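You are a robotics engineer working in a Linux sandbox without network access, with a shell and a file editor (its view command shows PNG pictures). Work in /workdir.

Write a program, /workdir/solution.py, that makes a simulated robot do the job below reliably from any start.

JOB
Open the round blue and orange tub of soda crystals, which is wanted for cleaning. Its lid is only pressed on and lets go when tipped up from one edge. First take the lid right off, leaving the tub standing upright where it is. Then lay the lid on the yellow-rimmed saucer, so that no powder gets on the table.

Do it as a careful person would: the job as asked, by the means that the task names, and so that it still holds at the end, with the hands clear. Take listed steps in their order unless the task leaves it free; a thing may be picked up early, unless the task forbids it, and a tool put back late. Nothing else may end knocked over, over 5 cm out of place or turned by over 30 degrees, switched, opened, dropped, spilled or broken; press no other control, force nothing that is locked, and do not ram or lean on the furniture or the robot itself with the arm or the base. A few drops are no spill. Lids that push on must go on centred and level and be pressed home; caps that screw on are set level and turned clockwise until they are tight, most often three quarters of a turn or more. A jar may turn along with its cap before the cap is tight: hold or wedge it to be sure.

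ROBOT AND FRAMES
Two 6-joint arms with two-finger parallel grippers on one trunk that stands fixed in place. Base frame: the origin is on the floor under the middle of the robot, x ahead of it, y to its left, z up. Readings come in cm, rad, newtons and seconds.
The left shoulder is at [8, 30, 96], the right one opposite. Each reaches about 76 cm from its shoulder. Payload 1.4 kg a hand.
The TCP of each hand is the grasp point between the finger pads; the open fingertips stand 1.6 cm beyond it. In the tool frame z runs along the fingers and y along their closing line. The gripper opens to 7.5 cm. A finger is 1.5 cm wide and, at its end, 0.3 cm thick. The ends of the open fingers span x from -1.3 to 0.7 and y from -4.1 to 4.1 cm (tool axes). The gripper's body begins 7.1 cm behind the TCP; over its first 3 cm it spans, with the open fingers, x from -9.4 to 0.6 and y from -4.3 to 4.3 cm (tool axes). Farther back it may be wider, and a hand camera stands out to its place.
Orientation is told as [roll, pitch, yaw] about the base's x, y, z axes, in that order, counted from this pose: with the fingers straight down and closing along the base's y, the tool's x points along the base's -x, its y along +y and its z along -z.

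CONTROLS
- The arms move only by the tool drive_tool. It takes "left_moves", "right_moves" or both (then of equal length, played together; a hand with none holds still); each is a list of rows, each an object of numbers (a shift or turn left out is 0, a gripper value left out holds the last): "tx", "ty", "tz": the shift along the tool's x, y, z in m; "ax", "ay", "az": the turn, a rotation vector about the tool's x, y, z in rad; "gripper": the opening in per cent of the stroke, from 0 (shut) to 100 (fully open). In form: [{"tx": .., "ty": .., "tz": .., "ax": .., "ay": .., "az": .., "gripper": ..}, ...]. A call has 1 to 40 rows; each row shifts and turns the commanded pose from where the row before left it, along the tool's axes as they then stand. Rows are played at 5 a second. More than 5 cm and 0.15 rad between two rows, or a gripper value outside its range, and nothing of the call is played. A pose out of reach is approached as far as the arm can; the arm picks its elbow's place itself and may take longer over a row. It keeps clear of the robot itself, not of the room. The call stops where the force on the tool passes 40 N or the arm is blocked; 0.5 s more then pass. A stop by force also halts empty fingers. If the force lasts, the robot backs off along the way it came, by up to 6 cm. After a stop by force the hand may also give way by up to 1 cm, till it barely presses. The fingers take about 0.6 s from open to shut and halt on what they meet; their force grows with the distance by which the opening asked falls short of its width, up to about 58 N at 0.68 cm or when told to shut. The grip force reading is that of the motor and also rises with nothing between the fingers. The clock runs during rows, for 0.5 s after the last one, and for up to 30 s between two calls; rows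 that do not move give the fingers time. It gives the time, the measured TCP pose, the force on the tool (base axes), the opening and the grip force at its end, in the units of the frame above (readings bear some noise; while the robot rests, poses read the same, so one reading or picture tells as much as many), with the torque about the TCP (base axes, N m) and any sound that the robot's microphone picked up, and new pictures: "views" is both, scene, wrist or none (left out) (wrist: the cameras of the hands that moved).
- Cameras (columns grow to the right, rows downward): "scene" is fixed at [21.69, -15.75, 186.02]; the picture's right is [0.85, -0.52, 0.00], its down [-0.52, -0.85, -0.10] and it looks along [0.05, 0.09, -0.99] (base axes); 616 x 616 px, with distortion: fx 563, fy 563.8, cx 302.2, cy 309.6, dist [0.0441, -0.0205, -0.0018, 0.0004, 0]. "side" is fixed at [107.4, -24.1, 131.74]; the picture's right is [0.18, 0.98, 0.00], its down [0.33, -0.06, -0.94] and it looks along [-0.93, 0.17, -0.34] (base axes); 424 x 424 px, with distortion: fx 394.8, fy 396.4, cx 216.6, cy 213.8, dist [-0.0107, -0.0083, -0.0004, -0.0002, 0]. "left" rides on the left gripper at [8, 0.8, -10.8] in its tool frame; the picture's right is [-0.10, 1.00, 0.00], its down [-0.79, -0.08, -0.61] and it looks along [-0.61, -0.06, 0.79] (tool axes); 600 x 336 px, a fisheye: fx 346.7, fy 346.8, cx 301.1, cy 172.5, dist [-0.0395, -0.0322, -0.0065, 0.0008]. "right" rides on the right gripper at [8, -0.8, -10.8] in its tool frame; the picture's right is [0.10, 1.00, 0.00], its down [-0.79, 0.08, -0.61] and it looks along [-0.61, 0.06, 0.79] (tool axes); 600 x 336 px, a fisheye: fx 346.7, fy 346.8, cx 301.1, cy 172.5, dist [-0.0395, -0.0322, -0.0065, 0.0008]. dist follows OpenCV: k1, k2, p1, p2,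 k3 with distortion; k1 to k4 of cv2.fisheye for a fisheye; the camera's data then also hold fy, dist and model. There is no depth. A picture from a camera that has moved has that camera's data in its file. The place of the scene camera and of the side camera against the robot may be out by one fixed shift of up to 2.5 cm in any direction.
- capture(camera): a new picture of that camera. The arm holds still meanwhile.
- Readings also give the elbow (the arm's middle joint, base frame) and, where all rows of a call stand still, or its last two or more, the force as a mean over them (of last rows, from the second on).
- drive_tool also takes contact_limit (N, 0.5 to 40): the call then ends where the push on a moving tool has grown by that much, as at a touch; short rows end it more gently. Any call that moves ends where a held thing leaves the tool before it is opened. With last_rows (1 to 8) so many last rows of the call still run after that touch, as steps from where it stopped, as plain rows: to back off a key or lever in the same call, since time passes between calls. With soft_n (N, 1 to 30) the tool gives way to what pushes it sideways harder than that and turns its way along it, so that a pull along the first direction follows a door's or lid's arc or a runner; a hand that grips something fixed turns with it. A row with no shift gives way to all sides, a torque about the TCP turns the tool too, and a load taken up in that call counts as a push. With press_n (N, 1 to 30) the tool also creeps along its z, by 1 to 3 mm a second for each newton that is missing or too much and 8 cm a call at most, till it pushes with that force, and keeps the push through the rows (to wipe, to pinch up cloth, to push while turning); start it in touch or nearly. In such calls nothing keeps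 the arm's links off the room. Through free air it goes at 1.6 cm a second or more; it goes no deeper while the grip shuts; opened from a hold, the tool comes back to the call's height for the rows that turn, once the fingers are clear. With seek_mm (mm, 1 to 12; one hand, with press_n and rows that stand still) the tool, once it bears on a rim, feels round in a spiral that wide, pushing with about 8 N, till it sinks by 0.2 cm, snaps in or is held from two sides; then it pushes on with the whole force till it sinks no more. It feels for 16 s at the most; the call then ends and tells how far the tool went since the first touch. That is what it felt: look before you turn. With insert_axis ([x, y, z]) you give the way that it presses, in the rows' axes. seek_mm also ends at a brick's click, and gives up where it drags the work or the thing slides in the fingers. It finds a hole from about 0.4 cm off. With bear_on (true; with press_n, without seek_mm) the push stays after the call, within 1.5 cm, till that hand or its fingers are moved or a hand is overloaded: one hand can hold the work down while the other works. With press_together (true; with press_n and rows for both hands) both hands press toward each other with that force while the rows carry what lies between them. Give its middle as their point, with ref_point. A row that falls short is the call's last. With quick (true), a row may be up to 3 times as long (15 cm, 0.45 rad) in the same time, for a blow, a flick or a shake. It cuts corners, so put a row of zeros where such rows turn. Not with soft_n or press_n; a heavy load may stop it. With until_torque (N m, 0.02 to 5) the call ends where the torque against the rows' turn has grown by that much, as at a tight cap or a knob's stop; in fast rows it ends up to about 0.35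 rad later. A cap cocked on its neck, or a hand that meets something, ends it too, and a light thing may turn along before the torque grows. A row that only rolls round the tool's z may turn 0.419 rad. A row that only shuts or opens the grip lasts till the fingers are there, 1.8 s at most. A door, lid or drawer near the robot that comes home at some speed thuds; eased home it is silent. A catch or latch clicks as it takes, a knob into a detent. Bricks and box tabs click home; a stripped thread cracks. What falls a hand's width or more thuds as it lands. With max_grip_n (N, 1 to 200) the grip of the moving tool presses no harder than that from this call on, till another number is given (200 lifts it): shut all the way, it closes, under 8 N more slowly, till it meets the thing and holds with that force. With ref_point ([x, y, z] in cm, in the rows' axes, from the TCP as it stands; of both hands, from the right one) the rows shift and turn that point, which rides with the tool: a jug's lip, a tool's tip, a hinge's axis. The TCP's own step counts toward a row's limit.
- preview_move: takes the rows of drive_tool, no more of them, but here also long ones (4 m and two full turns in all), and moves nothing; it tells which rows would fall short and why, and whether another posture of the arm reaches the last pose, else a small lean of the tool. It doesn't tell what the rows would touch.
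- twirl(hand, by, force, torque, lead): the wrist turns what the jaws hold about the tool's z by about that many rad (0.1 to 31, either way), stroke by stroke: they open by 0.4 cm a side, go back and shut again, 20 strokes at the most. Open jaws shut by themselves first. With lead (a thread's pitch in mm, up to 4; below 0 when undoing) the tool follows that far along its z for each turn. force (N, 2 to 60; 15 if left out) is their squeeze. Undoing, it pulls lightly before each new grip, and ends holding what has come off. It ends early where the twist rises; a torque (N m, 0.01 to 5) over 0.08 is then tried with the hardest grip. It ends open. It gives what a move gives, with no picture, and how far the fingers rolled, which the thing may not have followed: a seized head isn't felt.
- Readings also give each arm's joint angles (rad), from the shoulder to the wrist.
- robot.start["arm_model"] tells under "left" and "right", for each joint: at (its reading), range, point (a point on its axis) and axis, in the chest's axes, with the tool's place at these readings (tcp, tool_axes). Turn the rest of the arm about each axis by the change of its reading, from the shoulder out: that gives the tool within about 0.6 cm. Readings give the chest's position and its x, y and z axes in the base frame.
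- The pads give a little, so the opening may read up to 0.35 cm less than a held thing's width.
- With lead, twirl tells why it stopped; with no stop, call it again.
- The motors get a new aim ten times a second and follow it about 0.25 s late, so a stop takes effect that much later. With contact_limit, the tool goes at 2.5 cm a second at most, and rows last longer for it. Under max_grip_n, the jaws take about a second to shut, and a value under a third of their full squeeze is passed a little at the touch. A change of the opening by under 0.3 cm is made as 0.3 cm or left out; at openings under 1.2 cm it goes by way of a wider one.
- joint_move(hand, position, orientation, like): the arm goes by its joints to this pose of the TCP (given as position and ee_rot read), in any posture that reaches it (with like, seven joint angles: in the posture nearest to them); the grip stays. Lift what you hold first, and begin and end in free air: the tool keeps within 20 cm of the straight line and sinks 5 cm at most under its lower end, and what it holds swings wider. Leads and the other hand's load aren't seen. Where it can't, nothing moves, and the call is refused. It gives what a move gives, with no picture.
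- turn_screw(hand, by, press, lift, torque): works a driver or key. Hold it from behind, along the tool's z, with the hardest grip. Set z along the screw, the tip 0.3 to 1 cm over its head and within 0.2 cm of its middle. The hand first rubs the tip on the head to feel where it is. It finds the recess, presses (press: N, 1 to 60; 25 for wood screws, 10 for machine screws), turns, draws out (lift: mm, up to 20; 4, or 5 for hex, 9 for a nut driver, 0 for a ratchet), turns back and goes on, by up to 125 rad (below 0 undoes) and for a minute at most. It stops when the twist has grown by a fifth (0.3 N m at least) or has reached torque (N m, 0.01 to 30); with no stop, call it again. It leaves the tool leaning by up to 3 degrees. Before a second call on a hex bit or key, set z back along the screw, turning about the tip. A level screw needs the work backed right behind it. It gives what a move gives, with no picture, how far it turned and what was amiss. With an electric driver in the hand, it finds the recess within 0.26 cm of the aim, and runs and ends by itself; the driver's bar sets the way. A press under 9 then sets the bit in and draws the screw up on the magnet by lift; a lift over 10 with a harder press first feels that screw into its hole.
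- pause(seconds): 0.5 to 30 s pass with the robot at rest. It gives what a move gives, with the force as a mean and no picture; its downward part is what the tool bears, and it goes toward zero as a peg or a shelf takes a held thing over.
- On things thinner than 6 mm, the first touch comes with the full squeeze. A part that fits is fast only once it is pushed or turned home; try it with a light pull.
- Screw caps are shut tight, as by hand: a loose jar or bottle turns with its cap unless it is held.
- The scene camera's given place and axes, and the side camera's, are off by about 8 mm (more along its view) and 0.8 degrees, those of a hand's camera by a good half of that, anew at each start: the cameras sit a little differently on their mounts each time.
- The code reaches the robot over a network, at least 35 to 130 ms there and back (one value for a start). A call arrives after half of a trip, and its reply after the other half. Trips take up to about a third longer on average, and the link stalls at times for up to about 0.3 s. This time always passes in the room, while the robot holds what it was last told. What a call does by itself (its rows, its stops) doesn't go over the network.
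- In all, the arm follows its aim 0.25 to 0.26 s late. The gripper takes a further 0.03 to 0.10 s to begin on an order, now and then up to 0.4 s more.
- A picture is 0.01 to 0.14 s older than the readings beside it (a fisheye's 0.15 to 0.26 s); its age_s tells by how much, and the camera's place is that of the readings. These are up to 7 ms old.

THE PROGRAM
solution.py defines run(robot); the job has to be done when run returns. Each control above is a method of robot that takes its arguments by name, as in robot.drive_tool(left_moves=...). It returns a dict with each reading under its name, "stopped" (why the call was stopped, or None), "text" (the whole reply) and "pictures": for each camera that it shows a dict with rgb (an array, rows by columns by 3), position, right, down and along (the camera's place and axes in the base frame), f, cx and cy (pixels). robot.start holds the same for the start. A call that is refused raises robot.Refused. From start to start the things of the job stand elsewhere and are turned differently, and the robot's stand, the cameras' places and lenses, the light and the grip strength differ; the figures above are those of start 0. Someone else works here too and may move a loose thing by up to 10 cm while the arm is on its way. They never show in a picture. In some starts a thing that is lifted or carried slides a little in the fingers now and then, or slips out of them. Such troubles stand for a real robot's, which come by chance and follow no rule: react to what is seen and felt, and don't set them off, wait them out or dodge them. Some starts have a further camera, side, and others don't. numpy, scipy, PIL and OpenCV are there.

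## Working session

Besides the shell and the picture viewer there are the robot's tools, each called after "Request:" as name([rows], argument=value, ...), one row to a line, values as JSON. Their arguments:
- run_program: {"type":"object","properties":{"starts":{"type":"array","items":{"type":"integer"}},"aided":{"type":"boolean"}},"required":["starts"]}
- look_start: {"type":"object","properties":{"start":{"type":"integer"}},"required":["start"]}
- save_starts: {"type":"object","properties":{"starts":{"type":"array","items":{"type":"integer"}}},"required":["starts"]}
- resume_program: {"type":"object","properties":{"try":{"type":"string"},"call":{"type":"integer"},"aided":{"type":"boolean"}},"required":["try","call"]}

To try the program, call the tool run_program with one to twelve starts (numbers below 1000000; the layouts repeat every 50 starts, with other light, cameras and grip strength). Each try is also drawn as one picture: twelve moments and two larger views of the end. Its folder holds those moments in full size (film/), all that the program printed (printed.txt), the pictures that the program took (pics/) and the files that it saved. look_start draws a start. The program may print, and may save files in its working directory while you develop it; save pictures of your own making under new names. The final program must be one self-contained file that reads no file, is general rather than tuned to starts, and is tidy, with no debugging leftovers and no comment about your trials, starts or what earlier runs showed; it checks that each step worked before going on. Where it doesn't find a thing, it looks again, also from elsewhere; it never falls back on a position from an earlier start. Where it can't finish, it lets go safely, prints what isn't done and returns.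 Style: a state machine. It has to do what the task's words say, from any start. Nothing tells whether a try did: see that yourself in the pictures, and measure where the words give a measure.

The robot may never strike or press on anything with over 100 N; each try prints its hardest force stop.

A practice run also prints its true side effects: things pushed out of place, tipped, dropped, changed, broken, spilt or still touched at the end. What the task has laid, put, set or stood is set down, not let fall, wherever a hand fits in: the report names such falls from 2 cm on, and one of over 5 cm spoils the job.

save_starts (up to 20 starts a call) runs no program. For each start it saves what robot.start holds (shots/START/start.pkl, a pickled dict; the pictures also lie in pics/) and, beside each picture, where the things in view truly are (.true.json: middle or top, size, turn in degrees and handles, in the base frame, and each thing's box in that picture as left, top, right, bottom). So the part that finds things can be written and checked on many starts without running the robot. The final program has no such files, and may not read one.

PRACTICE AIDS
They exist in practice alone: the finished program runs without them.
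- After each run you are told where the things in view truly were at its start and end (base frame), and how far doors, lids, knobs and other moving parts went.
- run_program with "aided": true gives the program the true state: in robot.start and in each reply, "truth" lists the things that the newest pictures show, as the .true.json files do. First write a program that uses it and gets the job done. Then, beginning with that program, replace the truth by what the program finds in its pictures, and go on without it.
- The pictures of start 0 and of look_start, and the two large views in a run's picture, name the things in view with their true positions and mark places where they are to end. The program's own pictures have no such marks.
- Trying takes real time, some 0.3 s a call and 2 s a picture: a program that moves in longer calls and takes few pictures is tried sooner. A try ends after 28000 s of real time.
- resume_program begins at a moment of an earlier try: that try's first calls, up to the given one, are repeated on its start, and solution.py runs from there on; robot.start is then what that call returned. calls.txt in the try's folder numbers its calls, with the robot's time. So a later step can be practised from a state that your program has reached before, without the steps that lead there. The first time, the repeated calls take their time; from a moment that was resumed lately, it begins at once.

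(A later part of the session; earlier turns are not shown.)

```bash
cd /workdir && cat src/e_job.py
```

```text
# ---------------------------------------------------------------- the job

class Job:
    """The state machine: each state is a method that returns the next one, or None at the end."""

    def __init__(self, robot):
        self.robot = robot
        self.arms = Arms(robot)
        self.layout = None
        self.ways = ()  # the approaches in use
        self.failed = []  # approaches that came to nothing
        self.attempt = 0  # the index of the attempt that is next
        self.unloaded = {}  # the aims at which the hands only just touch the tub
        self.squeeze = 0.0
        self.tub_seen = None  # the tub as the working hand's camera last saw it
        self.seat = None  # where the fingertips took the lid
        self.laying = None
        self.saucer = None  # its place in the readings of the arm that carries the lid
        self.eased = self.lid_loose = self.lid_off = self.lid_laid = False
        self.setbacks = []

    # ------------------------------------------------------------ moving

    def top(self, arm):
        return self.layout.tub + arm.offset

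    def travel(self, goals, widths=None):
        """Move over the things to these joint angles; an arm without a goal goes home."""
        paths = {}
        for arm in self.arms.both:
            floor = self.top(arm)[2] + 3.5 if self.layout else arm.kin.lowest(arm.home)
            if arm in goals or np.abs(arm.aim - arm.home).max() > 0.05:
                paths[arm] = arm.overhead(goals.get(arm, arm.home), floor)
        if paths:
            self.arms.drive(paths, widths)

    def park(self, swing=0.0):
        goals = {arm: arm.home + [swing * np.sign(arm.kin.point[0, 1]), 0, 0, 0, 0, 0]
                 for arm in self.arms.both}
        self.travel(goals)
        for arm in goals:
            self.arms.reset(arm)

    def move_to(self, gap, **options):
        """Take the fingertips straight to this distance from the tub's wall."""
        self.arms.drive({way.arm: way.arm.straight(*way.pose(self.top(way.arm), gap))
                         for way in self.ways}, **options)

    def mend_heights(self):
        """Bring fingertips that are too high or too low to their heights on the tub."""
        self.arms.settle({way.arm: (way.arm.tip + way.slack(self.top(way.arm)) * UP, way.axes)
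                          for way in self.ways}, 0.45, pace=0.5)

    def touch(self, gap):
        """Line the fingertips up by sight, then bring them slowly to the wall."""
        for way in self.ways:
            for _ in range(3):
                change = self.find_tub(way.arm, 2.5)
                self.arms.settle({way.arm: way.pose(self.top(way.arm), 1.8)}, 0.4)
                if change < 0.5:
                    break
        self.arms.settle({way.arm: way.pose(self.top(way.arm), 0.9) for way in self.ways}, pace=1.0)
        self.move_to(gap, pace=0.4)
        self.mend_heights()

    def back_off(self, gap):
        """Take the hands from the tub, lowering them first so that a raised lid is not dragged."""
        self.mend_heights()
        self.move_to(gap, pace=1.0)

    def take_rim(self, arm):
        self.arms.grip(arm, 0.0, max_grip_n=GRIP, rest=2)
        if not arm.feels_lid():
            raise Setback("the fingers missed the lid's rim")

    def carry_to(self, arm, tip, axes):
        """Take the lid, held level and clear of the tub, to this pose."""
        self.arms.drive({arm: arm.overhead(arm.angles(tip, axes), self.top(arm)[2] + 2)}, pace=2.0)

    # ------------------------------------------------------------ looking

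    def view(self, camera):
        return Picture(self.robot.capture(camera=camera)["pictures"][camera])

    def fixed_views(self):
        return (self.view(c) for c in ("scene", "side") if c in self.robot.start["pictures"])

    def clear_views(self):
        """Pictures of the fixed cameras with the arms parked, then with them swung aside."""
        for swing in (0.0, 0.3):
            self.park(swing)
            yield from self.fixed_views()

    def find_tub(self, arm, span):
        """Correct the tub's place by the hand's camera; gives the size of the correction."""
        picture, before, shift = arm.picture(), self.top(arm), self.layout.seating.shift
        if self.lid_loose and span > NEAR:
            self.layout.seating = seating(picture, arm.apparent(before), arm.lean @ UP, span)
        top = arm.locate(picture, self.layout.seating.outline, before, span)
        if top is None:
            raise Setback("the tub and its lid are not where they were")
        arm.offset = top - self.layout.tub
        return np.linalg.norm(top - before) + 2 * np.linalg.norm(self.layout.seating.shift - shift)

    def sight(self, plan):
        """Plan the approaches, look at the tub from their lookouts, and plan anew from the sight."""
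        scale = 1 + 0.2 * (len(self.setbacks) % 3)
        for look in range(4):
            self.ways = plan(self.arms.both, self.layout, self.failed)
            goals = {way.arm: way.arm.angles(*way.lookout(self.top(way.arm), scale))
                     for way in self.ways}
            self.travel(goals, {way.arm: way.width if look else STROKE for way in self.ways})
            if max([self.find_tub(way.arm, FAR) for way in self.ways]) < 2.0 and look:
                break
        self.move_to(STANDOFF, widths={way.arm: way.width for way in self.ways}, pace=1.5)

    def tub_at_hand(self, arm):
        return fit_outline(arm.picture(), self.layout.seating.outline, arm.apparent(self.top(arm)),
                           arm.lean @ UP)

    def lid_gap(self, arm):
        """How far the lid's near edge stands above its seat on the tub; nan if that is unclear."""
        picture, tub = arm.picture(), self.tub_seen
        body = fit_outline(picture, body_outline, tub.top, tub.normal, slack=0.5, lean=0.04)
        return lid_rise(picture, body) if body.share > 0.5 else np.nan

    # ------------------------------------------------------------ states: loosening the lid

    def survey(self):
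        """Find the tub and the saucer."""
        for picture in self.clear_views():
            layout = read_layout(picture, self.layout)
            if layout:
                self.layout = layout
                for arm in self.arms.both:
                    arm.offset[:2] = 0
                return self.sight_lid if self.lid_loose else self.sight_tub
        raise Setback("the saucer and the tub with its lid are not both in view")

    def sight_tub(self):
        self.sight(plan_clamp)
        return self.clamp

    def clamp(self):
        """Squeeze the tub's wall between the two hands, as hard as asked or as they can."""
        pry, attempt = self.ways[0], ATTEMPTS[self.attempt]
        if pry.bend(self.top(pry.arm)) < attempt.bend and not self.eased:
            return self.ease
        self.touch(0.0)
        self.unloaded = {way.arm: way.arm.aim for way in self.ways}
        touches, self.squeeze = [way.arm.tip for way in self.ways], 0.0
        for step in [3.0] * 9 + [1.5, 0.75]:
            force = self.squeeze + step
            aims = {way.arm: self.unloaded[way.arm] + force * way.give(way.arm.q)
                    for way in self.ways}
            strain = max(arm.kin.strain(arm.q, aim) for arm, aim in aims.items())
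            if force > attempt.squeeze or strain > attempt.strain:
                continue
            self.arms.drive({arm: [aim] for arm, aim in aims.items()}, rest=0)
            self.squeeze = force
            if any(np.linalg.norm(way.arm.tip - tip) > 2.2 for way, tip in zip(self.ways, touches)):
                self.arms.drive({arm: [aim] for arm, aim in self.unloaded.items()}, rest=0)
                raise Setback("the tub slides between the hands")
        return self.pry

    def ease(self):
        """Let the bracing hand slide the tub a little toward the arm that barely reaches it."""
        pry, brace = self.ways
        self.arms.settle({pry.arm: pry.pose(self.top(pry.arm), STANDOFF + EASE)}, 1.0)
        self.ways, self.eased = (brace,), True
        self.touch(0.0)
        self.layout.tub = self.layout.tub + EASE * level(brace.push)
        self.arms.settle({brace.arm: brace.pose(self.top(brace.arm))}, 0.4, pace=0.4)
        self.back_off(STANDOFF)
        self.ways = ()
        return self.survey

    def pry(self):
        """Open the jaws under the lid's skirt so that its edge comes up, and ease it down again."""
        way, attempt = self.ways[0], ATTEMPTS[self.attempt]
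        self.attempt = (self.attempt + 1) % len(ATTEMPTS)
        arm, clamped = way.arm, way.arm.aim
        for lift in np.linspace(min(attempt.lift, 0.35 * self.squeeze), 0, 8):
            lifting = arm.shifted(0.25 * UP) + arm.kin.give(arm.q, lift * UP)
            if arm.kin.strain(arm.q, lifting) < attempt.strain + 0.12:
                break
        self.arms.drive({arm: [lifting]}, {arm: PRY_WIDTH + 0.5}, rest=0)
        self.tub_seen = self.tub_at_hand(arm)
        width = arm.width + attempt.stroke + np.clip(way.slack(self.top(arm)) + 0.3, -0.4, 0.8)
        for further in (0.0, 0.5):
            try:
                self.arms.grip(arm, width + further, rest=0)
            finally:
                self.lid_loose = self.lid_gap(arm) > 0.14
            if self.lid_loose:
                break
        self.arms.drive({arm: [clamped]}, {arm: PRY_WIDTH}, rest=0)
        return self.unclamp

    def unclamp(self):
        self.arms.drive({arm: [aim] for arm, aim in self.unloaded.items()}, pace=1.0, rest=0)
        self.back_off(STANDOFF + 0.5)
        if self.lid_loose:
            self.ways = ()
            return self.survey
        if self.attempt:
            return self.clamp
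        raise Setback("the lid does not let go")

    # ------------------------------------------------------------ states: moving the lid

    def sight_lid(self):
        self.sight(plan_pinch)
        return self.pinch

    def pinch(self):
        """Take the loose lid by as much as it stands out from the tub's wall."""
        way = self.ways[0]
        overhang = min(self.layout.seating.overhang(way.ahead), OVERHANG)
        if overhang < -0.3:
            raise Setback("the lid's rim does not stand out toward the hand")
        self.touch(-0.2 - overhang)
        self.take_rim(way.arm)
        self.seat = way.arm.tip
        return self.free if overhang < OVERHANG - 0.7 else self.lift

    def free(self):
        """Raise the lid a little and see to it that the tub stays behind."""
        way = self.ways[0]
        arm, askew = way.arm, self.layout.seating.overhang(way.ahead) > 0.6
        self.tub_seen = self.tub_at_hand(arm)
        for rise in (1.4, 1.8, 2.2):
            self.arms.drive({arm: arm.straight(self.seat + rise * UP, way.axes)}, pace=0.5)
            if arm.tip[2] > self.seat[2] + 1.1 and (askew or self.lid_gap(arm) > 0.5):
                return self.draw
        self.arms.drive({arm: arm.straight(self.seat, way.axes)}, pace=0.5)
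        self.lid_loose = False
        raise Setback("the lid does not come off")

    def draw(self):
        """Draw the lid out over the tub's rim and rest it there."""
        way, seating = self.ways[0], self.layout.seating
        arm, back = way.arm, self.seat - (OVERHANG - seating.overhang(way.ahead)) * way.ahead
        for tip in (self.seat, back):
            self.arms.drive({arm: arm.straight(tip + DRAW_RISE * UP, way.axes)}, pace=0.7)
        self.arms.settle({arm: (back + 0.4 * UP, way.axes)}, 0.3, pace=0.5)
        self.arms.grip(arm, PINCH_WIDTH)
        before = self.tub_seen.top - seating.shift
        if body_shift(arm.picture(), before, self.tub_seen.normal, -way.ahead) > OVERHANG / 2:
            self.arms.drive({arm: arm.straight(self.seat, way.axes)}, pace=0.5)
            raise Setback("the tub has come along with the lid")
        return self.regrip

    def regrip(self):
        """Take the lid again, now with the fingers well over and under it."""
        way = self.ways[0]
        arm, deep = way.arm, self.seat - 0.1 * way.ahead - 0.2 * UP
        for back in (flat_distance(arm.tip, deep), 0.0):
            self.arms.settle({arm: (deep - back * way.ahead, way.axes)}, 0.3, pace=0.7)
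        self.take_rim(arm)
        return self.lift

    def lift(self):
        way = self.ways[0]
        way.arm.holds_lid = self.lid_off = True
        self.arms.drive({way.arm: way.arm.straight(self.seat + CARRY_RISE * UP, way.axes)}, pace=0.8)
        return self.carry

    def carry(self):
        """Bring the lid over the saucer as the hand's camera shows it."""
        arm = self.ways[0].arm
        _, self.laying = plan_lay(arm, self.layout, np.sign(arm.axes[2, 1]))
        if self.laying is None:
            raise Setback("the hand cannot get at the saucer")
        self.saucer = self.layout.saucer + arm.offset
        self.carry_to(arm, *self.laying.pose(self.saucer, TUB_HEIGHT - SAUCER_HEIGHT + CARRY_RISE))
        self.arms.drive({arm: arm.straight(*self.laying.pose(self.saucer, 12.0))}, pace=1.5)
        for rise, span in ((9.0, FAR), (6.0, NEAR)):
            saucer = arm.locate(arm.picture(), saucer_outline, self.saucer, span)
            if saucer is None:
                raise Setback("the saucer is not where it was")
            self.saucer = saucer
            self.arms.settle({arm: self.laying.pose(saucer, rise)}, 0.4, pace=1.5)
        self.layout.saucer[:2] = (self.saucer - arm.offset)[:2]
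        return self.line_up

    def line_up(self):
        """Tip the lid toward the saucer and centre it as the camera overhead shows the two."""
        arm, ahead, rise = self.ways[0].arm, heading(self.laying.azimuth), 4.2
        for _ in range(4):
            self.arms.settle({arm: self.laying.pose(self.saucer, rise, LAY_DIP)}, 0.3, pace=1.0)
            if not arm.feels_lid():
                raise Setback("the lid has slipped from the fingers")
            stray = lid_stray(self.view("scene"), self.layout.saucer, rise, unit(UP + LAY_DIP * ahead))
            if stray is None or np.linalg.norm(stray - LAY_LEAD * ahead) < 0.9:
                return self.lay
            self.saucer = self.saucer - (stray - LAY_LEAD * ahead)
        raise Setback("the lid does not come over the saucer's middle")

    def lay(self):
        """Set the lid's far edge down on the saucer; whatever stops the hand ends the descent."""
        arm, pose = self.ways[0].arm, self.laying.pose
        with suppress(Setback):
            self.arms.drive({arm: arm.straight(*pose(self.saucer, 2.4, LAY_DIP))}, pace=0.5)
        return self.release

    def release(self):
        """Open, and let the lid's near edge slide down off the lower finger."""
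        arm, pose = self.ways[0].arm, self.laying.pose
        arm.holds_lid = False
        self.arms.grip(arm, LEAVE_WIDTH)
        for rise, back in LEAVE_PATH:
            self.arms.drive({arm: arm.straight(*pose(self.saucer, rise, LEAVE_DIP, back))}, pace=0.5)
        return self.check

    def check(self):
        """See where the lid has come to lie; one that is back on the tub is taken again."""
        self.ways = ()
        for picture in self.clear_views():
            if find_lid(picture, self.layout.tub, UP, 4.0) is not None:
                self.lid_off = False
                return self.survey
            stray = lid_stray(picture, self.layout.saucer, 0.6)
            if stray is not None and np.linalg.norm(stray) < 3.0:
                self.lid_laid = True
                return self.finish
        self.setbacks.append("the lid shows neither on the saucer nor on the tub")
        return self.finish

    def finish(self):
        self.park()

    # ------------------------------------------------------------ states: after a setback

    def recover(self):
        """Get the hands clear of the things and begin again with a fresh look."""
        if any(arm.holds_lid and arm.feels_lid() for arm in self.arms.both):
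            return self.bring_back
        self.failed += self.ways
        try:
            for way in self.ways:
                way.arm.holds_lid = False
                self.arms.grip(way.arm, way.width)
            if any(way.is_at(self.top(way.arm)) for way in self.ways):
                self.back_off(STANDOFF + OVERHANG * self.lid_loose)
        finally:
            self.ways = ()
        if self.lid_laid or len(self.setbacks) >= MOST_SETBACKS:
            return self.finish
        return self.check if self.lid_off else self.survey

    def bring_back(self):
        """Hold the lid over the tub again and look for the saucer anew."""
        way = self.ways[0]
        self.carry_to(way.arm, self.seat + CARRY_RISE * UP, way.axes)
        if self.setbacks[-2:-1] != self.setbacks[-1:] and len(self.setbacks) < MOST_SETBACKS:
            for picture in self.fixed_views():
                for disc in find_discs(picture, SURVEY_HEIGHT):
                    saucer = disc.at_height(self.layout.saucer[2])
                    if (flat_distance(saucer, self.layout.tub) > LID_RADIUS + SAUCER_RADIUS - 1
                            and abs(disc.placed(SAUCER_RADIUS)[2] - saucer[2]) < 5):
                        self.layout.saucer = saucer
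                        return self.carry
        return self.put_back

    def put_back(self):
        """Set the lid down on the tub where it was taken."""
        way = self.ways[0]
        self.arms.drive({way.arm: way.arm.straight(self.seat + 0.3 * UP, way.axes)}, pace=0.5)
        way.arm.holds_lid = self.lid_off = False
        return self.recover


def run(robot):
    job = Job(robot)
    state = job.survey
    while state is not None:
        try:
            state = state()
        except (Setback, robot.Refused) as setback:
            job.setbacks.append(str(setback))
            state = job.recover if len(job.setbacks) < MOST_SETBACKS + 4 else None
    if not job.lid_laid:
        undone = "lay the lid" if job.lid_off else "take the lid off the tub and lay it"
        print(f"Not done: {undone} on the saucer ({job.setbacks[-1]}).")
```

```bash
cd /workdir && cat src/b_vis.py
```

```text
# ---------------------------------------------------------------- seeing

class Picture:
    """A picture with its camera model; `hidden` marks pixels covered by the own fingers."""

    def __init__(self, data):
        self.rgb = np.asarray(data["rgb"], np.float32)
        self.position = np.array(data["position"], float)
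        self.axes = np.array([data["right"], data["down"], data["along"]], float)
        self.focal = np.array([data["f"], data.get("fy", data["f"])])
        self.centre = np.array([data["cx"], data["cy"]])
        self.dist = np.r_[data.get("dist", []), np.zeros(5)]
        self.fisheye = data.get("model") == "fisheye"
        self.darkest = self.rgb.min(2)
        self.hidden = np.zeros(self.darkest.shape, np.uint8)
        self.channels = {}

    def project(self, points):
        x, y, z = np.moveaxis((np.asarray(points) - self.position) @ self.axes.T, -1, 0)
        d = self.dist
        if self.fisheye:
            r = np.hypot(x, y) + 1e-9
            t = np.minimum(np.arctan2(r, z), 1.2)
            k = t * np.polyval([d[3], d[2], d[1], d[0], 1.0], t * t) / r
            u, v = x * k, y * k
        else:
            x, y = (np.clip(a / np.maximum(z, 1e-3), -1.2, 1.2) for a in (x, y))
            r2 = x * x + y * y
            k = np.polyval([d[4], d[1], d[0], 1.0], r2)
            u = x * k + 2 * d[2] * x * y + d[3] * (r2 + 2 * x * x)
            v = y * k + d[2] * (r2 + 2 * y * y) + 2 * d[3] * x * y
        return np.stack([u, v], -1) * self.focal + self.centre

    def shows(self, pixels):
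        height, width = self.hidden.shape
        inside = np.all((pixels > 2) & (pixels < [width - 3, height - 3]), axis=-1)
        return inside & (sample(self.hidden, pixels, 0) == 0)

    def channel(self, weights):
        if weights not in self.channels:
            self.channels[weights] = cv2.GaussianBlur(self.rgb @ np.float32(weights), (0, 0), 0.7)
        return self.channels[weights]

    def hide(self, points):
        hull = cv2.convexHull(np.int32(self.project(points)))
        cv2.fillConvexPoly(self.hidden, hull, 1)
        cv2.polylines(self.hidden, [hull], True, 1, 7)


YELLOW, RED, GREEN, REDDISH = (0, 1, -1), (1, 0, 0), (0, 1, 0), (1.5, -1, -0.5)


def sample(image, pixels, order=1):
    return map_coordinates(image, [pixels[..., 1], pixels[..., 0]], order=order, mode="nearest")


@dataclass
class Disc:
    """A bright disc with a yellowish rim, as it appears on a level plane."""
    centre: np.ndarray
    radius: float
    score: float
    band: float  # how far the rim's colour reaches inward: high on the lid, nil on the saucer
    eye: np.ndarray

    def placed(self, radius):
        """Where its middle is if it really has this radius."""
        return self.eye + (self.centre - self.eye) * radius / self.radius

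    def at_height(self, height):
        """Where its middle is if it really lies at this height."""
        return self.placed(self.radius * (height - self.eye[2]) / (self.centre[2] - self.eye[2]))


def find_discs(picture, height, cell=0.25):
    """The discs in a picture, best first, from a plan view of the plane at this height."""
    xs, ys = np.arange(15, 105, cell), np.arange(-60, 60, cell)
    grid = np.stack(np.meshgrid(xs, ys, [height]), -1)[:, :, 0]
    pixels = picture.project(grid)
    seen = picture.shows(pixels).astype(np.float32)
    green, yellow = (sample(picture.channel(c), pixels) for c in (GREEN, YELLOW))
    darkest = sample(cv2.GaussianBlur(picture.darkest, (0, 0), 1.5), pixels)
    white = np.percentile(darkest[seen > 0], 99.7) if seen.any() else 255.0
    bright = np.clip((darkest - 0.72 * white) / (0.18 * white + 1), 0, 1) * seen
    gy, gx = np.gradient(green)
    soft = seen / (np.hypot(gx, gy) + 3)
    ridge = np.clip((yellow - cv2.GaussianBlur(yellow, (0, 0), 4)) / 8, -1, 1) * seen
    size = int(8.5 / cell)
    ox, oy = np.meshgrid(*[np.arange(-size, size + 1) * cell] * 2)
    rho = np.hypot(ox, oy) + 1e-6

    def spread(image, kernel, total):
        return cv2.filter2D(np.float32(image), -1, np.float32(kernel / total.sum()),
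                            borderType=cv2.BORDER_CONSTANT)

    radii = np.arange(5.0, 8.0, 0.125)
    middle = spread(bright, rho < 3.8, rho < 3.8)
    scores = []
    for radius in radii:
        ring, rim = (np.exp(-((rho - r) / cell) ** 2) for r in (radius, radius - 0.25))
        edge = -spread(gx * soft, ring * ox / rho, ring) - spread(gy * soft, ring * oy / rho, ring)
        scores.append((edge + 0.6 * spread(ridge, rim, rim)) * (0.3 + 0.7 * middle))
    scores = np.array(scores)
    best, discs = scores.max(0), []
    while best.max() > 0.5 and len(discs) < 4:
        row, col = np.unravel_index(best.argmax(), best.shape)
        centre, radius = grid[row, col], radii[scores[:, row, col].argmax()]
        rings = centre + spokes(UP, 48) * radius * np.array([0.4, 0.6, 0.89, 0.92])[:, None, None]
        tint = np.median(sample(picture.channel(YELLOW), picture.project(rings)), axis=1)
        discs.append(Disc(centre, radius, best.max(), tint[2:].mean() - tint[:2].mean(),
                          picture.position))
        best[np.linalg.norm(grid - centre, axis=-1) < 8] = 0
    return discs


# Steps of colour round a centre: the colour, a radius with more of it and one with less.
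LID_MARKS = ((YELLOW, 5.35, 4.62), (YELLOW, 3.9, 4.62))
SAUCER_MARKS = ((YELLOW, 6.85, 7.5), (YELLOW, 6.85, 6.3), (GREEN, 6.7, 7.5))


def find_marks(picture, marks, guess, normal, span):
    """The place level with a guess where such marks show best, and how well, from 0 to 1."""
    line = np.arange(-span, span + 0.01, 0.2)
    places = guess + lattice(line, line, [0])
    steps = []
    for colour, *radii in marks:
        more, less = (picture.project(places[:, None] + r * spokes(normal, 36)) for r in radii)
        step = sample(picture.channel(colour), more) - sample(picture.channel(colour), less)
        steps.append(step / (np.abs(step) + 10) * picture.shows(more) * picture.shows(less))
    scores = np.mean(steps, axis=(0, 2))
    return places[scores.argmax()], scores.max()


def find_lid(picture, guess, normal, span):
    """Where a fixed camera shows the lid's printed ring, level with a guess, or None."""
    lid, score = find_marks(picture, LID_MARKS, guess, normal, span)
    return lid if score > 0.42 else None


def lid_stray(picture, saucer, height, normal=UP):
    """How far from the saucer's middle the lid shows, being at this height over it, or None."""
    lid = find_lid(picture, saucer + height * UP, normal, FAR)
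    if lid is None:
        return None
    picture.hide(lid + (LID_RADIUS - 0.3) * spokes(normal, 24) - 0.3 * UP)
    saucer, score = find_marks(picture, SAUCER_MARKS, lid - height * UP, UP, 6.0)
    return level(lid - saucer) if score > 0.2 else None


@dataclass
class Fit:
    """A round thing: the middle of its top, its axis, and how much of its outline was found."""
    top: np.ndarray
    normal: np.ndarray
    found: int
    share: float


def circle_edge(centre, radius, normal, keep, inward, colour):
    """An outline: points, tangents, the way to the side with more of `colour`, and the colour."""
    rays = spokes(normal, len(keep))
    inner = inward[0] * -rays + inward[1] * normal
    return centre + radius * rays, np.cross(normal, rays), inner, keep, colour


def upright_edges(eye, top, normal, depths, radii, colour, sign):
    """The two sides of a standing round body as seen from `eye`."""
    away = eye - top - normal * ((eye - top) @ normal)
    cosine = np.clip(radii / np.linalg.norm(away), 0, 0.99)[:, None]
    across = np.cross(normal, unit(away))
    edges = []
    for side in (1, -1):
        rays = cosine * unit(away) + side * np.sqrt(1 - cosine ** 2) * across
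        points = top - np.outer(depths, normal) + radii[:, None] * rays
        edges.append((points, np.tile(normal, (len(depths), 1)), -sign * rays,
                      np.ones(len(depths), bool), colour))
    return edges


def lid_outline(eye, top, normal):
    facing, above = spokes(normal, 90) @ (eye - top), (eye - top) @ normal
    near, far = facing > LID_RADIUS + 1, facing < LID_RADIUS - 1
    upper = far & (above > 1.2) | near & (above < 0.2)
    depths, ring = np.linspace(0.2, 0.7, 4), top - RING_DEPTH * normal
    ring_shows = np.full(90, above > max(4, 0.27 * facing.max()))
    return [circle_edge(top - LID_HEIGHT * normal, LID_RADIUS, normal, near, (0, 1), YELLOW),
            circle_edge(top, LID_RADIUS, normal, upper, (0, -1), YELLOW),
            circle_edge(ring, RING_OUTER, normal, ring_shows, (-1, 0), YELLOW),
            circle_edge(ring, RING_INNER, normal, ring_shows, (1, 0), YELLOW),
            *upright_edges(eye, top, normal, depths, np.full(4, LID_RADIUS), YELLOW, 1)]


def body_outline(eye, top, normal):
    facing, above = spokes(normal, 90) @ (eye - top), (eye - top) @ normal
    near = facing > LID_RADIUS + 1.5
    depths = np.linspace(2.2 + 0.08 * max(above, 0), 9.8, 22)
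    return [circle_edge(top - LABEL_TOP * normal, wall_radius(LABEL_TOP), normal,
                        near & (above < 0.45 * facing - 3), (0, 1), RED),
            circle_edge(top - LABEL_BOTTOM * normal, wall_radius(LABEL_BOTTOM), normal, near,
                        (0, -1), RED),
            *upright_edges(eye, top, normal, depths, wall_radius(depths), REDDISH, -1)]


def saucer_outline(eye, top, normal):
    return [circle_edge(top, SAUCER_RADIUS, normal, np.ones(90, bool), (1, 0), GREEN)]


def contrast(picture, outline, top, normal, shifts):
    """How well the picture's colours agree with an outline, for each of its shifts."""
    total = np.zeros(len(shifts))
    for points, _, inward, keep, colour in outline(picture.position, top, normal):
        if keep.any():
            some = np.flatnonzero(keep)[::keep.sum() // 12 + 1]
            inner, outer = (picture.project(points[some] + side * inward[some] + shifts[:, None])
                            for side in (0.35, -0.35))
            step = sample(picture.channel(colour), inner, 0) - sample(picture.channel(colour), outer, 0)
            agreement = np.tanh(step / 40) * (picture.shows(inner) & picture.shows(outer))
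            total += agreement.mean(1) * keep.sum() ** 0.25
    return total


def candidates(picture, outline, top, normal, span):
    """The few places within `span` of a guess where an outline suits the picture best."""
    along = unit(top - picture.position)
    across = np.arange(-span, span + 0.01, 0.4)
    shifts = lattice(across, across, across[1::3]) @ np.vstack([spokes(along, 4)[:2], along])
    shifts = shifts[np.abs(shifts[:, 2]) < 4.5]
    scores = contrast(picture, outline, top, normal, shifts)
    for _ in range(4):
        shift = shifts[scores.argmax()]
        scores[np.linalg.norm(shifts - shift, axis=1) < 2] = -np.inf
        yield top + shift


def fit_outline(picture, outline, top, normal=UP, reach=(14, 8, 4, 3), slack=1.0, lean=0.06):
    """Pull a model's outline on to the picture's edges, searching `reach` pixels per round."""
    tilts = spokes(normal, 4)[:2]
    state = np.r_[top, 0.0, 0.0]

    def edges(x):
        return outline(picture.position, x[:3], unit(normal + x[3:] @ tilts))

    for span in reach:
        steps = np.arange(-span - 1.5, span + 1.51, 0.5)
        normals, hits, usable, visible = [], [], [], 0
        for points, tangents, inward, keep, colour in edges(state):
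            pixels = picture.project(points)
            along = unit(picture.project(points + 0.02 * tangents) - pixels + 1e-9)
            out = along[:, ::-1] * [1, -1]
            inner = picture.project(points + 0.02 * inward) - pixels
            out *= np.where((out * inner).sum(1) > 0, -1, 1)[:, None]
            profile = sample(picture.channel(colour), pixels[:, None] + out[:, None] * steps[:, None])
            drop, offsets = profile[:, :-4] - profile[:, 4:], steps[2:-2]
            at = (drop * (1 - 0.4 * np.abs(offsets) / span))[:, 1:-1].argmax(1) + 1
            before, peak, after = (drop[np.arange(len(at)), at + k] for k in (-1, 0, 1))
            fine = np.clip(0.25 * (before - after) / np.minimum(before - 2 * peak + after, -1e-6),
                           -0.5, 0.5)
            hit = pixels + out * (offsets[at] + fine)[:, None]
            keep = keep & picture.shows(pixels)
            glare = (peak <= 10) & (sample(picture.darkest, pixels) > 230)
            visible += keep @ np.where(glare, 0.3, 1.0)
            normals.append(out)
            hits.append(hit)
            usable.append(keep & picture.shows(hit) & (peak > 10))
        usable = np.concatenate(usable)
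        if usable.sum() < 15:
            return Fit(state[:3], normal, 0, 0.0)
        normals, hits = np.vstack(normals)[usable], np.vstack(hits)[usable]

        def misfit(x):
            points = np.vstack([edge[0] for edge in edges(x)])[usable]
            return np.r_[((picture.project(points) - hits) * normals).sum(1),
                         (x[:3] - top) / slack, x[3:] / lean]

        result = least_squares(misfit, state, loss="cauchy", f_scale=max(0.7, span / 4),
                               x_scale=[1, 1, 1, 0.1, 0.1], max_nfev=12)
        state = result.x
    found = int((np.abs(result.fun[:-5]) < 1.5).sum())
    return Fit(state[:3], unit(normal + state[3:] @ tilts), found, found / visible)


def search(picture, outline, top, normal, span):
    """The best fit of an outline within `span` of a guess, or None."""
    fits = [fit_outline(picture, outline, top, normal)] if span <= NEAR else []
    places = candidates(picture, outline, top, normal, span)
    while len(fits) < 4 and not any(fit.share > 0.8 and fit.found > 30 for fit in fits):
        fits.append(fit_outline(picture, outline, next(places), normal))
    best = max(fits, key=lambda fit: fit.share * fit.found)
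    expected = np.linalg.norm(best.top - top) < 1.2 and best.normal @ normal > np.cos(0.06)
    return best if best.found > 30 and best.share > (0.45 if expected else 0.65) else None


class Seating:
    """How the lid lies on the tub: its shift from its seat, and its axis less the tub's."""

    def __init__(self, shift=(0, 0, 0), slope=(0, 0, 0)):
        self.shift, self.slope = np.array(shift, float), np.array(slope, float)

    def overhang(self, ahead):
        """How far it is shifted toward a hand that comes this way."""
        return -self.shift @ ahead

    def outline(self, eye, top, normal):
        return (lid_outline(eye, top, unit(normal + self.slope))
                + body_outline(eye, top - self.shift, normal))


def seating(picture, top, normal, span):
    """How a loose lid lies; it is taken to sit square unless the picture speaks against that."""
    lid = search(picture, lid_outline, top, normal, span)
    if lid is None:
        raise Setback("the lid is not on the tub")
    if fit_outline(picture, Seating().outline, lid.top, lid.normal).share < 0.8:
        body = search(picture, body_outline, lid.top, normal, 3.5)
        if body and abs((lid.top - body.top) @ normal) < 1.2:
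            return Seating(lid.top - body.top, lid.normal - body.normal)
    return Seating()


def lid_rise(picture, body):
    """How far the skirt on the camera's side stands above its seat on this tub; nan if unseen."""
    rays = spokes(body.normal, 120)
    rays = rays[rays @ (picture.position - body.top) > LID_RADIUS + 3]
    rises = np.arange(-0.4, 3.0, 0.04)
    skirt = body.top + LID_RADIUS * rays[:, None] + np.outer(rises - LID_HEIGHT, body.normal)
    pixels = picture.project(skirt)
    yellow = sample(picture.channel(YELLOW), pixels)
    yellow *= np.minimum.accumulate(picture.shows(pixels), axis=1)
    peak = yellow.max(1)
    strong = peak > max(25, 0.5 * peak.max())
    lowest = (yellow > 0.55 * peak[:, None]).argmax(1)
    return np.median(rises[lowest[strong]]) if strong.sum() > 4 else np.nan


def body_shift(picture, top, normal, way):
    """How far the tub's body has moved along this way from its given place."""
    grid = lattice(np.arange(-1.0, 4.0, 0.3), [-0.4, 0, 0.4], np.linspace(-0.5, 0.5, 5))
    shifts = grid @ [way, np.cross(UP, way), UP]
    return grid[contrast(picture, body_outline, top, normal, shifts).argmax(), 0]


def finger_match(picture, position, axes, width, shifts):
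    """How well the fingers' outline lies on edges if the camera is shifted so (tool axes)."""
    steps = np.diff(FINGER, axis=0)
    counts = np.ceil(np.linalg.norm(steps, axis=1) * 1.5 + 1).astype(int)
    points = np.vstack([a + np.outer((np.arange(n) + 0.5) / n, step)
                        for a, step, n in zip(FINGER, steps, counts)]) + [0, width / 2, 0]
    points, tangents = (np.vstack([v, v * [1, -1, 1]]) @ axes.T
                        for v in (points, np.repeat(unit(steps), counts, axis=0)))
    points = points + position
    along = unit(picture.project(points + 0.02 * tangents) - picture.project(points))
    pixels = picture.project(points - (shifts @ axes.T)[:, None])
    edge = 0.0
    for colour in (RED, GREEN):
        gy, gx = np.gradient(cv2.GaussianBlur(np.sqrt(picture.channel(colour)), (0, 0), 0.8))
        edge += np.abs(sample(gx, pixels) * along[:, 1] - sample(gy, pixels) * along[:, 0])
    return (edge / (edge + 0.6)).mean(1)
```

```bash
cd /workdir && cat dev/dbg.py dev/t50.py dev/t10.py dev/t58.py dev/t57.py; cat pl.sh pl2.sh; cat dev/ed.py; nproc
```

```text
# ------------------------------------------------ dev logging
import pickle, time
np.set_printoptions(precision=2, suppress=True, linewidth=200)
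LAST = {}
_print = print; LOG = []
def print(*a):
    t = ' '.join(str(x) for x in a); LOG.append(t)
    if t.startswith(('Not done', '!')): _print(t[:150])
def _truth(r):
    t = r.get('truth')
    if not t: return ''
    if isinstance(t, dict): t = t.get('things', t)
    LAST.update({x['name']: x for x in t}); T = {x['name']: x for x in t}
    return ' '.join(f"{k[:4]}{T[k]['centre']}t{T[k]['tilt']}y{T[k]['yaw']:.0f}" for k in ('soda crystals tub', 'lid', 'saucer') if k in T).replace(', ', ',')
class Spy:
    def __init__(s, robot): s.r = robot; s.start = robot.start; s.Refused = robot.Refused; s.n = 0
    def __getattr__(s, k): return getattr(s.r, k)
    def capture(s, **kw):
        r = s.r.capture(**kw); s.n += 1; print(f'  #{s.n} cap', kw['camera'], _truth(r)); return r
    def joint_move(s, **kw):
        s.n += 1; return s.r.joint_move(**kw)
    def drive_tool(s, **kw):
        r = s.r.drive_tool(**kw); s.n += 1; s.last = r; s.kw = kw
        snd = [l for l in r['text'].split('\n') if 'sound' in l.lower() or 'short' in l.lower()]
        if r['stopped'] or snd: print(f'  #{s.n} STOP', r['stopped'], snd)
        return r
JL = []
_drive = Arms.drive
def drive(s, paths, widths=None, **kw):
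    before = {a: (a.aim.copy(), a.q.copy()) for a in paths}
    try: _drive(s, paths, widths, **kw)
    finally:
        for a in paths: JL.append(dict(n=s.robot.n, hand=a.hand, aim0=before[a][0], q0=before[a][1], aim=a.aim.copy(), q=a.q.copy(), path=np.array(paths[a]), F=s.robot.last[a.hand + '_wrist_force']))
        r = s.robot.last; o = f"  #{s.robot.n} t{r['time_s']:.0f}"
        for a in paths:
            p, R = a.kin.pose(a.aim)
            o += f" | {a.hand[0]} {a.tip} e{a.position - p} w{a.width:.2f} F{np.round(r[a.hand + '_wrist_force']).astype(int)} m{a.kin.margin(a.q):.2f}"
        print(o, _truth(r))
Arms.drive = drive
def _pack(p):
    if not hasattr(p, 'pk'): p.pk = {**{k: v for k, v in p.__dict__.items() if k not in ('rgb', 'hidden', 'channels', 'darkest')}, 'rgb': cv2.imencode('.png', p.rgb.astype(np.uint8))[1], 'hidden': cv2.imencode('.png', p.hidden)[1]}
    return p.pk
_fit = fit_outline
FITS = []
def fit_outline(picture, outline, top, normal=UP, *aa, **kw):
    f = _fit(picture, outline, top, normal, *aa, **kw)
    print(f'     fit {outline.__name__[:-8] or 'tub'} {f.top} d{f.top - top} n{np.degrees(f.normal[:2])} {f.found} {f.share:.2f}')
    FITS.append(dict(n=ROBOT.n, outline=outline.__name__, seat=getattr(outline, '__self__', None) and (outline.__self__.shift, outline.__self__.slope), top=top, normal=normal, kw=kw, fit=(f.top, f.normal, f.found, f.share), pic=_pack(picture), truth=dict(LAST)))
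    return f
def _wrap(cls, name):
    g = getattr(cls, name)
    def h(*a, **k):
        v = g(*a, **k); print('     ' + name, v); return v
    setattr(cls, name, h)
_wrap(Arm, 'locate'); _wrap(Job, 'lid_gap')
def push_of(arm):
    G = np.column_stack([arm.kin.give(arm.q, e) for e in np.eye(3)]); w = 1 / FRICTION_LAG
    return np.linalg.lstsq(G * w[:, None], (arm.aim - arm.q) * w, rcond=None)[0]
_clamp = Job.clamp
def clamp(s):
    v = _clamp(s); s.sq = s.squeeze; print('   SQUEEZE', s.sq, [(push_of(w.arm).round(0), round(float(w.arm.kin.strain(w.arm.q, w.arm.aim)), 2)) for w in s.ways]); return v
Job.clamp = clamp
_pry = Job.pry
SUM = []
def pry(s):
    v = _pry(s); print('   POPPED', s.lid_loose, s.sq); SUM.append(f"Q{s.sq:.0f}{'+' if s.lid_loose else '-'}"); return v
Job.pry = pry
_pc = plan_clamp
def _desc(a): return f"{a.arm.hand} in {np.degrees(azimuth_of(a.ahead)):.0f} hd {np.degrees(azimuth_of(a.axes[:,2])):.0f} dip {-np.degrees(np.arcsin(a.axes[2,2])):.0f} s{a.axes[2,1]:.2f} off{a.arm.offset}"
def plan_clamp(arms, layout, *a):
    r = _pc(arms, layout, *a); print('   PLAN', layout.tub, layout.saucer, _desc(r[0]), '|', _desc(r[1]), [round(w.hardship(layout), 1) for w in r]); return r
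_pp = plan_pinch
def plan_pinch(arms, layout, *a):
    r = _pp(arms, layout, *a); print('   PLAN', layout.tub, layout.saucer, _desc(r[0])); return r
_fd = find_discs
def find_discs(p, *a):
    r = _fd(p, *a); print('     discs', [(d.centre[:2].round(1), round(float(d.radius), 2), round(float(d.score), 2), round(float(d.band))) for d in r]); return r
_seating = seating
def seating(*a):
    v = _seating(*a); print('     seating', v.shift, np.degrees(v.slope)); return v
def _state(name):
    g = getattr(Job, name)
    def h(s):
        print(name)
        try: return g(s)
        except Setback as e: print('! ' + name + ':', str(e)[:60]); raise
    setattr(Job, name, h)
def _states():
    for n in 'survey sight_tub clamp pry unclamp sight_lid pinch free draw regrip lift carry line_up lay release check finish recover bring_back put_back ease'.split():
        if hasattr(Job, n): _state(n)
def _result():
    if 'lid' not in LAST: return ''
    L, S = LAST['lid'], LAST['saucer']; return f"lid off {flat_distance(L['centre'], S['centre']):.1f} z{L['centre'][2]} t{L['tilt']} n{ROBOT.n}"
_run = run
def run(robot):
    global ROBOT
    _states(); ROBOT = Spy(robot); print(_truth(robot.start))
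    try: _run(ROBOT)
    except Exception:
        import traceback; print('! ' + traceback.format_exc()[-140:]); LOG.append(traceback.format_exc())
    finally: print('!', *SUM, _result()); open('log.txt', 'w').write('\n'.join(LOG) + '\n'); pickle.dump(FITS, open('fits.pkl', 'wb')); pickle.dump(JL, open('joints.pkl', 'wb'))

_ls = lid_stray
def lid_stray(*a):
    v = _ls(*a); t = ''
    if 'lid' in LAST: t = (np.array(LAST['lid']['centre']) - LAST['saucer']['centre'])
    print('     stray', v, 'true', t); return v
_fm = find_marks
def find_marks(*a):
    v = _fm(*a); print('     marks', v[0], round(float(v[1]), 2)); return v

_bs = body_shift
def body_shift(*a):
    v = _bs(*a); print('     body_shift', round(float(v), 2)); return v
exec(open('dev/dv.py').read()); exec(open('src/d_plan.py').read())
from multiprocessing import Pool
class A: solve=Arm.solve
def one(i):
    s=pickle.load(open(f'shots/{i}/start.pkl','rb')); t={}
    for f in glob.glob(f'shots/{i}/pics/*.true.json'): t.update({x['name']:np.array(x['centre']) for x in json.load(open(f))['things']})
    arms=[]
    for h in HANDS:
        a=A(); a.hand=h; a.kin=Kinematics(s,h); a.offset=np.zeros(3); a.lean=turn([0,-float(os.environ.get('LEAN',0.03)),0]); arms.append(a)
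    tub,sau=t['lid']+.5*UP,t['saucer']+UP; lay=Layout(tub,sau,Seating()); o=f'{i:2d} {tub[:2].round()}'
    for w in (*plan_clamp(arms,lay,[]),*plan_pinch(arms,lay,[])):
        o+=f" | {w.arm.hand[0]}{np.degrees(azimuth_of(w.ahead)):4.0f} h{np.degrees(azimuth_of(w.axes[:,2])):4.0f} m"+' '.join(f'{w.arm.kin.margin(w.arm.solve(*w.lookout(tub,k))):5.2f}' for k in (1,1.2,1.4))
    return o
if __name__=='__main__': print('\n'.join(Pool(2).map(one,range(36))))
exec(open('dev/dv.py').read()); exec(open('src/d_plan.py').read())
class A: solve=Arm.solve
def desc(a,lay):
    tip,R=a.pose(lay.tub); q=a.arm.kin.solve(tip-a.arm.lean@R@TIP,a.arm.lean@R); g=a.give(q)*18; c,r=a.arm.kin.balls(q)
    lo=(c[1:,2]-r[1:]).min()-88.6
    ram=t.get('ramekin'); rm=np.maximum(np.hypot(*(c-ram)[:,:2].T)-4.2,c[:,2]-93.1)-r
    return f"{a.arm.hand[0]} p{np.degrees(azimuth_of(a.push+1e-3*a.ahead)):4.0f} h{np.degrees(azimuth_of(R[:,2])):4.0f} d{-np.degrees(np.arcsin(R[2,2])):3.0f} s{R[2,1]:4.1f} m{a.arm.kin.margin(q):.2f} Q{18/a.arm.kin.strain(q,q+g):.0f} c{a.hardship(lay):.1f} lo{lo:.1f} ram{rm.min():3.0f}"
ims=[]
for i in (map(int,sys.argv[1:]) if sys.argv[1:] else range(36)):
    s=pickle.load(open(f'shots/{i}/start.pkl','rb'))
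    t={}
    for f in glob.glob(f'shots/{i}/pics/*.true.json'): t.update({x['name']:np.array(x['centre']) for x in json.load(open(f))['things']})
    t.setdefault('ramekin',np.array([200.,0,0]))
    arms=[]
    for h in HANDS:
        a=A(); a.hand=h; a.kin=Kinematics(s,h); a.offset=np.zeros(3); a.lean=turn([0,-float(os.environ.get('LEAN',0)),0]); arms.append(a)
    tub,sau=t['lid']+.5*UP,t['saucer']+UP
    lay=Layout(tub,sau,Seating()); t0=time.time()
    try:
        p,b=plan_clamp(arms,lay,[]); n,=plan_pinch(arms,lay,[]); c,l=plan_lay(n.arm,lay,np.sign(n.axes[2,1]))
        print(f'{i:2d}',lay.tub[:2].round(),desc(p,lay),'|',desc(b,lay),'|',desc(n,lay)[:1],desc(n,lay)[8:30],f'lay{np.degrees(l.azimuth):.0f} c{c:.1f} {time.time()-t0:.0f}s')
    except Setback as e: print(i,lay.tub,e)

exec(open('dev/dv.py').read())
import re
R=[]
for d in sorted(glob.glob('runs/03[7-9]*')+glob.glob('runs/04*')):
    try: J=pickle.load(open(d+'/joints.pkl','rb')); L=open(d+'/log.txt').read().split('\n')
    except Exception as e: continue
    s=pickle.load(open(f"shots/{int(d.split('start')[1])%50}/start.pkl",'rb')); K={h:Kinematics(s,h) for h in HANDS}
    st={}; cur=None; stops={}
    for l in L:
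        if re.fullmatch('[a-z_]+',l): cur=l
        m=re.match(r'  #(\d+) (t|STOP)',l)
        if m: st[int(m[1])]=cur
        if m and 'blocked' in l: stops[int(m[1])]='left' if 'left hand' in l else 'right'
    for j in J:
        if st.get(j['n']) not in('clamp','pry'): continue
        k=K[j['hand']]; stop=stops.get(j['n'])==j['hand']
        if j['n'] in stops and not stop: continue
        aim=j['path'][-1] if len(j['path']) else j['aim0']; q=j['q0'] if stop else j['q']
        def ff(q):
            p,_,pts,ax=k.chain(q); lv=np.cross(ax,p-pts); lag=k.pose(aim)[0]-p; C=lv.T@(lv/STIFFNESS[:,None])/100
            return np.linalg.norm(lag),np.linalg.norm(np.linalg.solve(C,lag)),np.linalg.eigvalsh(C)[0]
        lag,F,c=ff(q); p,a=k.pose(q); F2=ff(k.solve(p-1.2*UP,a,0.05))[1]
        R.append((F,lag,c,F2,stop,d[5:].replace('_start','_'),j['n'],j['hand'][0],st[j['n']],len(j['path']),q[2]-k.stretched))
for r in sorted(R,reverse=True):
    if r[4] or r[0]>27 or r[1]>10.3: print(f"{'STOP' if r[4] else '    '} F{r[0]:5.1f} F(-1.2){r[3]:5.1f} lag{r[1]:5.1f} cmin{r[2]:.4f} bend{r[10]:.2f}",*r[5:10])
exec(open('dev/dv.py').read()); exec(open('src/d_plan.py').read())
class A: solve=Arm.solve
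def qmax(a,lay,pry):
    q=a.arm.solve(*a.pose(lay.tub)); k=a.arm.kin
    if k.margin(q)<0.03: return 0
    for Q in np.arange(2,40,0.5):
        aim=q+Q*a.give(q)+(k.give(q,2.7*UP) if pry else 0)
        if k.strain(q,aim)>0.95 or not k.reaches(aim,-0.02): break
    return Q
for i in map(int,sys.argv[1:]):
    s=pickle.load(open(f'shots/{i}/start.pkl','rb')); t={}
    for f in glob.glob(f'shots/{i}/pics/*.true.json'): t.update({x['name']:np.array(x['centre']) for x in json.load(open(f))['things']})
    arms=[]
    for h in HANDS:
        a=A(); a.hand=h; a.kin=Kinematics(s,h); a.offset=np.zeros(3); a.lean=turn([0,-0.02,0]); arms.append(a)
    lay=Layout(t['lid']+.5*UP+[0.7,-0.3,0],t['saucer']+UP,Seating()); print(i,lay.tub)
    def best(ways,pry):
        r=[(qmax(w,lay,pry),w) for w in ways]; Q,w=max(r,key=lambda x:min(x[0],20)+x[1].arm.kin.margin(x[1].arm.solve(*x[1].pose(lay.tub)))); q=w.arm.solve(*w.pose(lay.tub))
        return f"Q{Q:4.1f} h{np.degrees(azimuth_of(w.axes[:,2])):4.0f} m{w.arm.kin.margin(q):5.2f} b{w.bend(lay.tub):5.2f}"
    for az in np.radians([-95,-87.5,-80,-72.5,-65,-57.5]):
        o=f"{np.degrees(az):5.0f} far: {best([w for _,w in pry_ways(arms[0],az)],1)} | near side: {best([w for _,w in pry_ways(arms[1],az+np.pi)],1)}"
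        for dip in (36,28,20):
            ws=[Approach(arms[1],heading(az+np.pi+sl),heading(az+np.pi)-0.3*UP,level_grip(az+np.pi+sl,np.radians(dip)),BRACE_DEPTH,STROKE) for sl in np.radians([-20,-30,-38,-43])]
            o+=f" | V{dip}: {best(ws,0)}"
        print(o)
#!/bin/sh
# pl.sh RUN_START [pattern] [width]: compact log, e.g. pl.sh 17_4
d=/workdir/runs/$(printf %03d ${1%_*})_start${1#*_}; f=$d/log.txt; [ -f $f ] || f=$d/printed.txt
if [ -n "$S" ]; then e='s/ soda\[[^]]*\]t[0-9]*y[-0-9]*//'; else e='s/ sauc\[[^]]*\]t[0-9]*y[-0-9]*//'; fi
sed -e "$e" -e 's/\(\.[0-9][0-9]\)[0-9]*/\1/g' -e 's/  */ /g' -e 's/\[ /[/g' -e 's/ \]/]/g' $f | grep -E "${2:-.}" | cut -c1-${3:-200}
#!/bin/sh
# pl2.sh RUN_START from to : compact part of a log
/workdir/pl.sh $1 . 300 | sed -n "/^$2/,/^$3/p" | grep -v -E "${4:-fit| cap}" | sed -e 's/ m0\.[0-9]*//g' -e 's/,94.0\]/]/' -e 's/np.float64//g' -e 's/soda/T/' -e 's/lid\[/L[/' | cut -c1-200
def sub(f,*pairs):
    s=open('/workdir/'+f).read()
    for a,b in pairs:
        assert s.count(a)==1,(f,s.count(a),a)
        s=s.replace(a,b)
    open('/workdir/'+f,'w').write(s)
2
```

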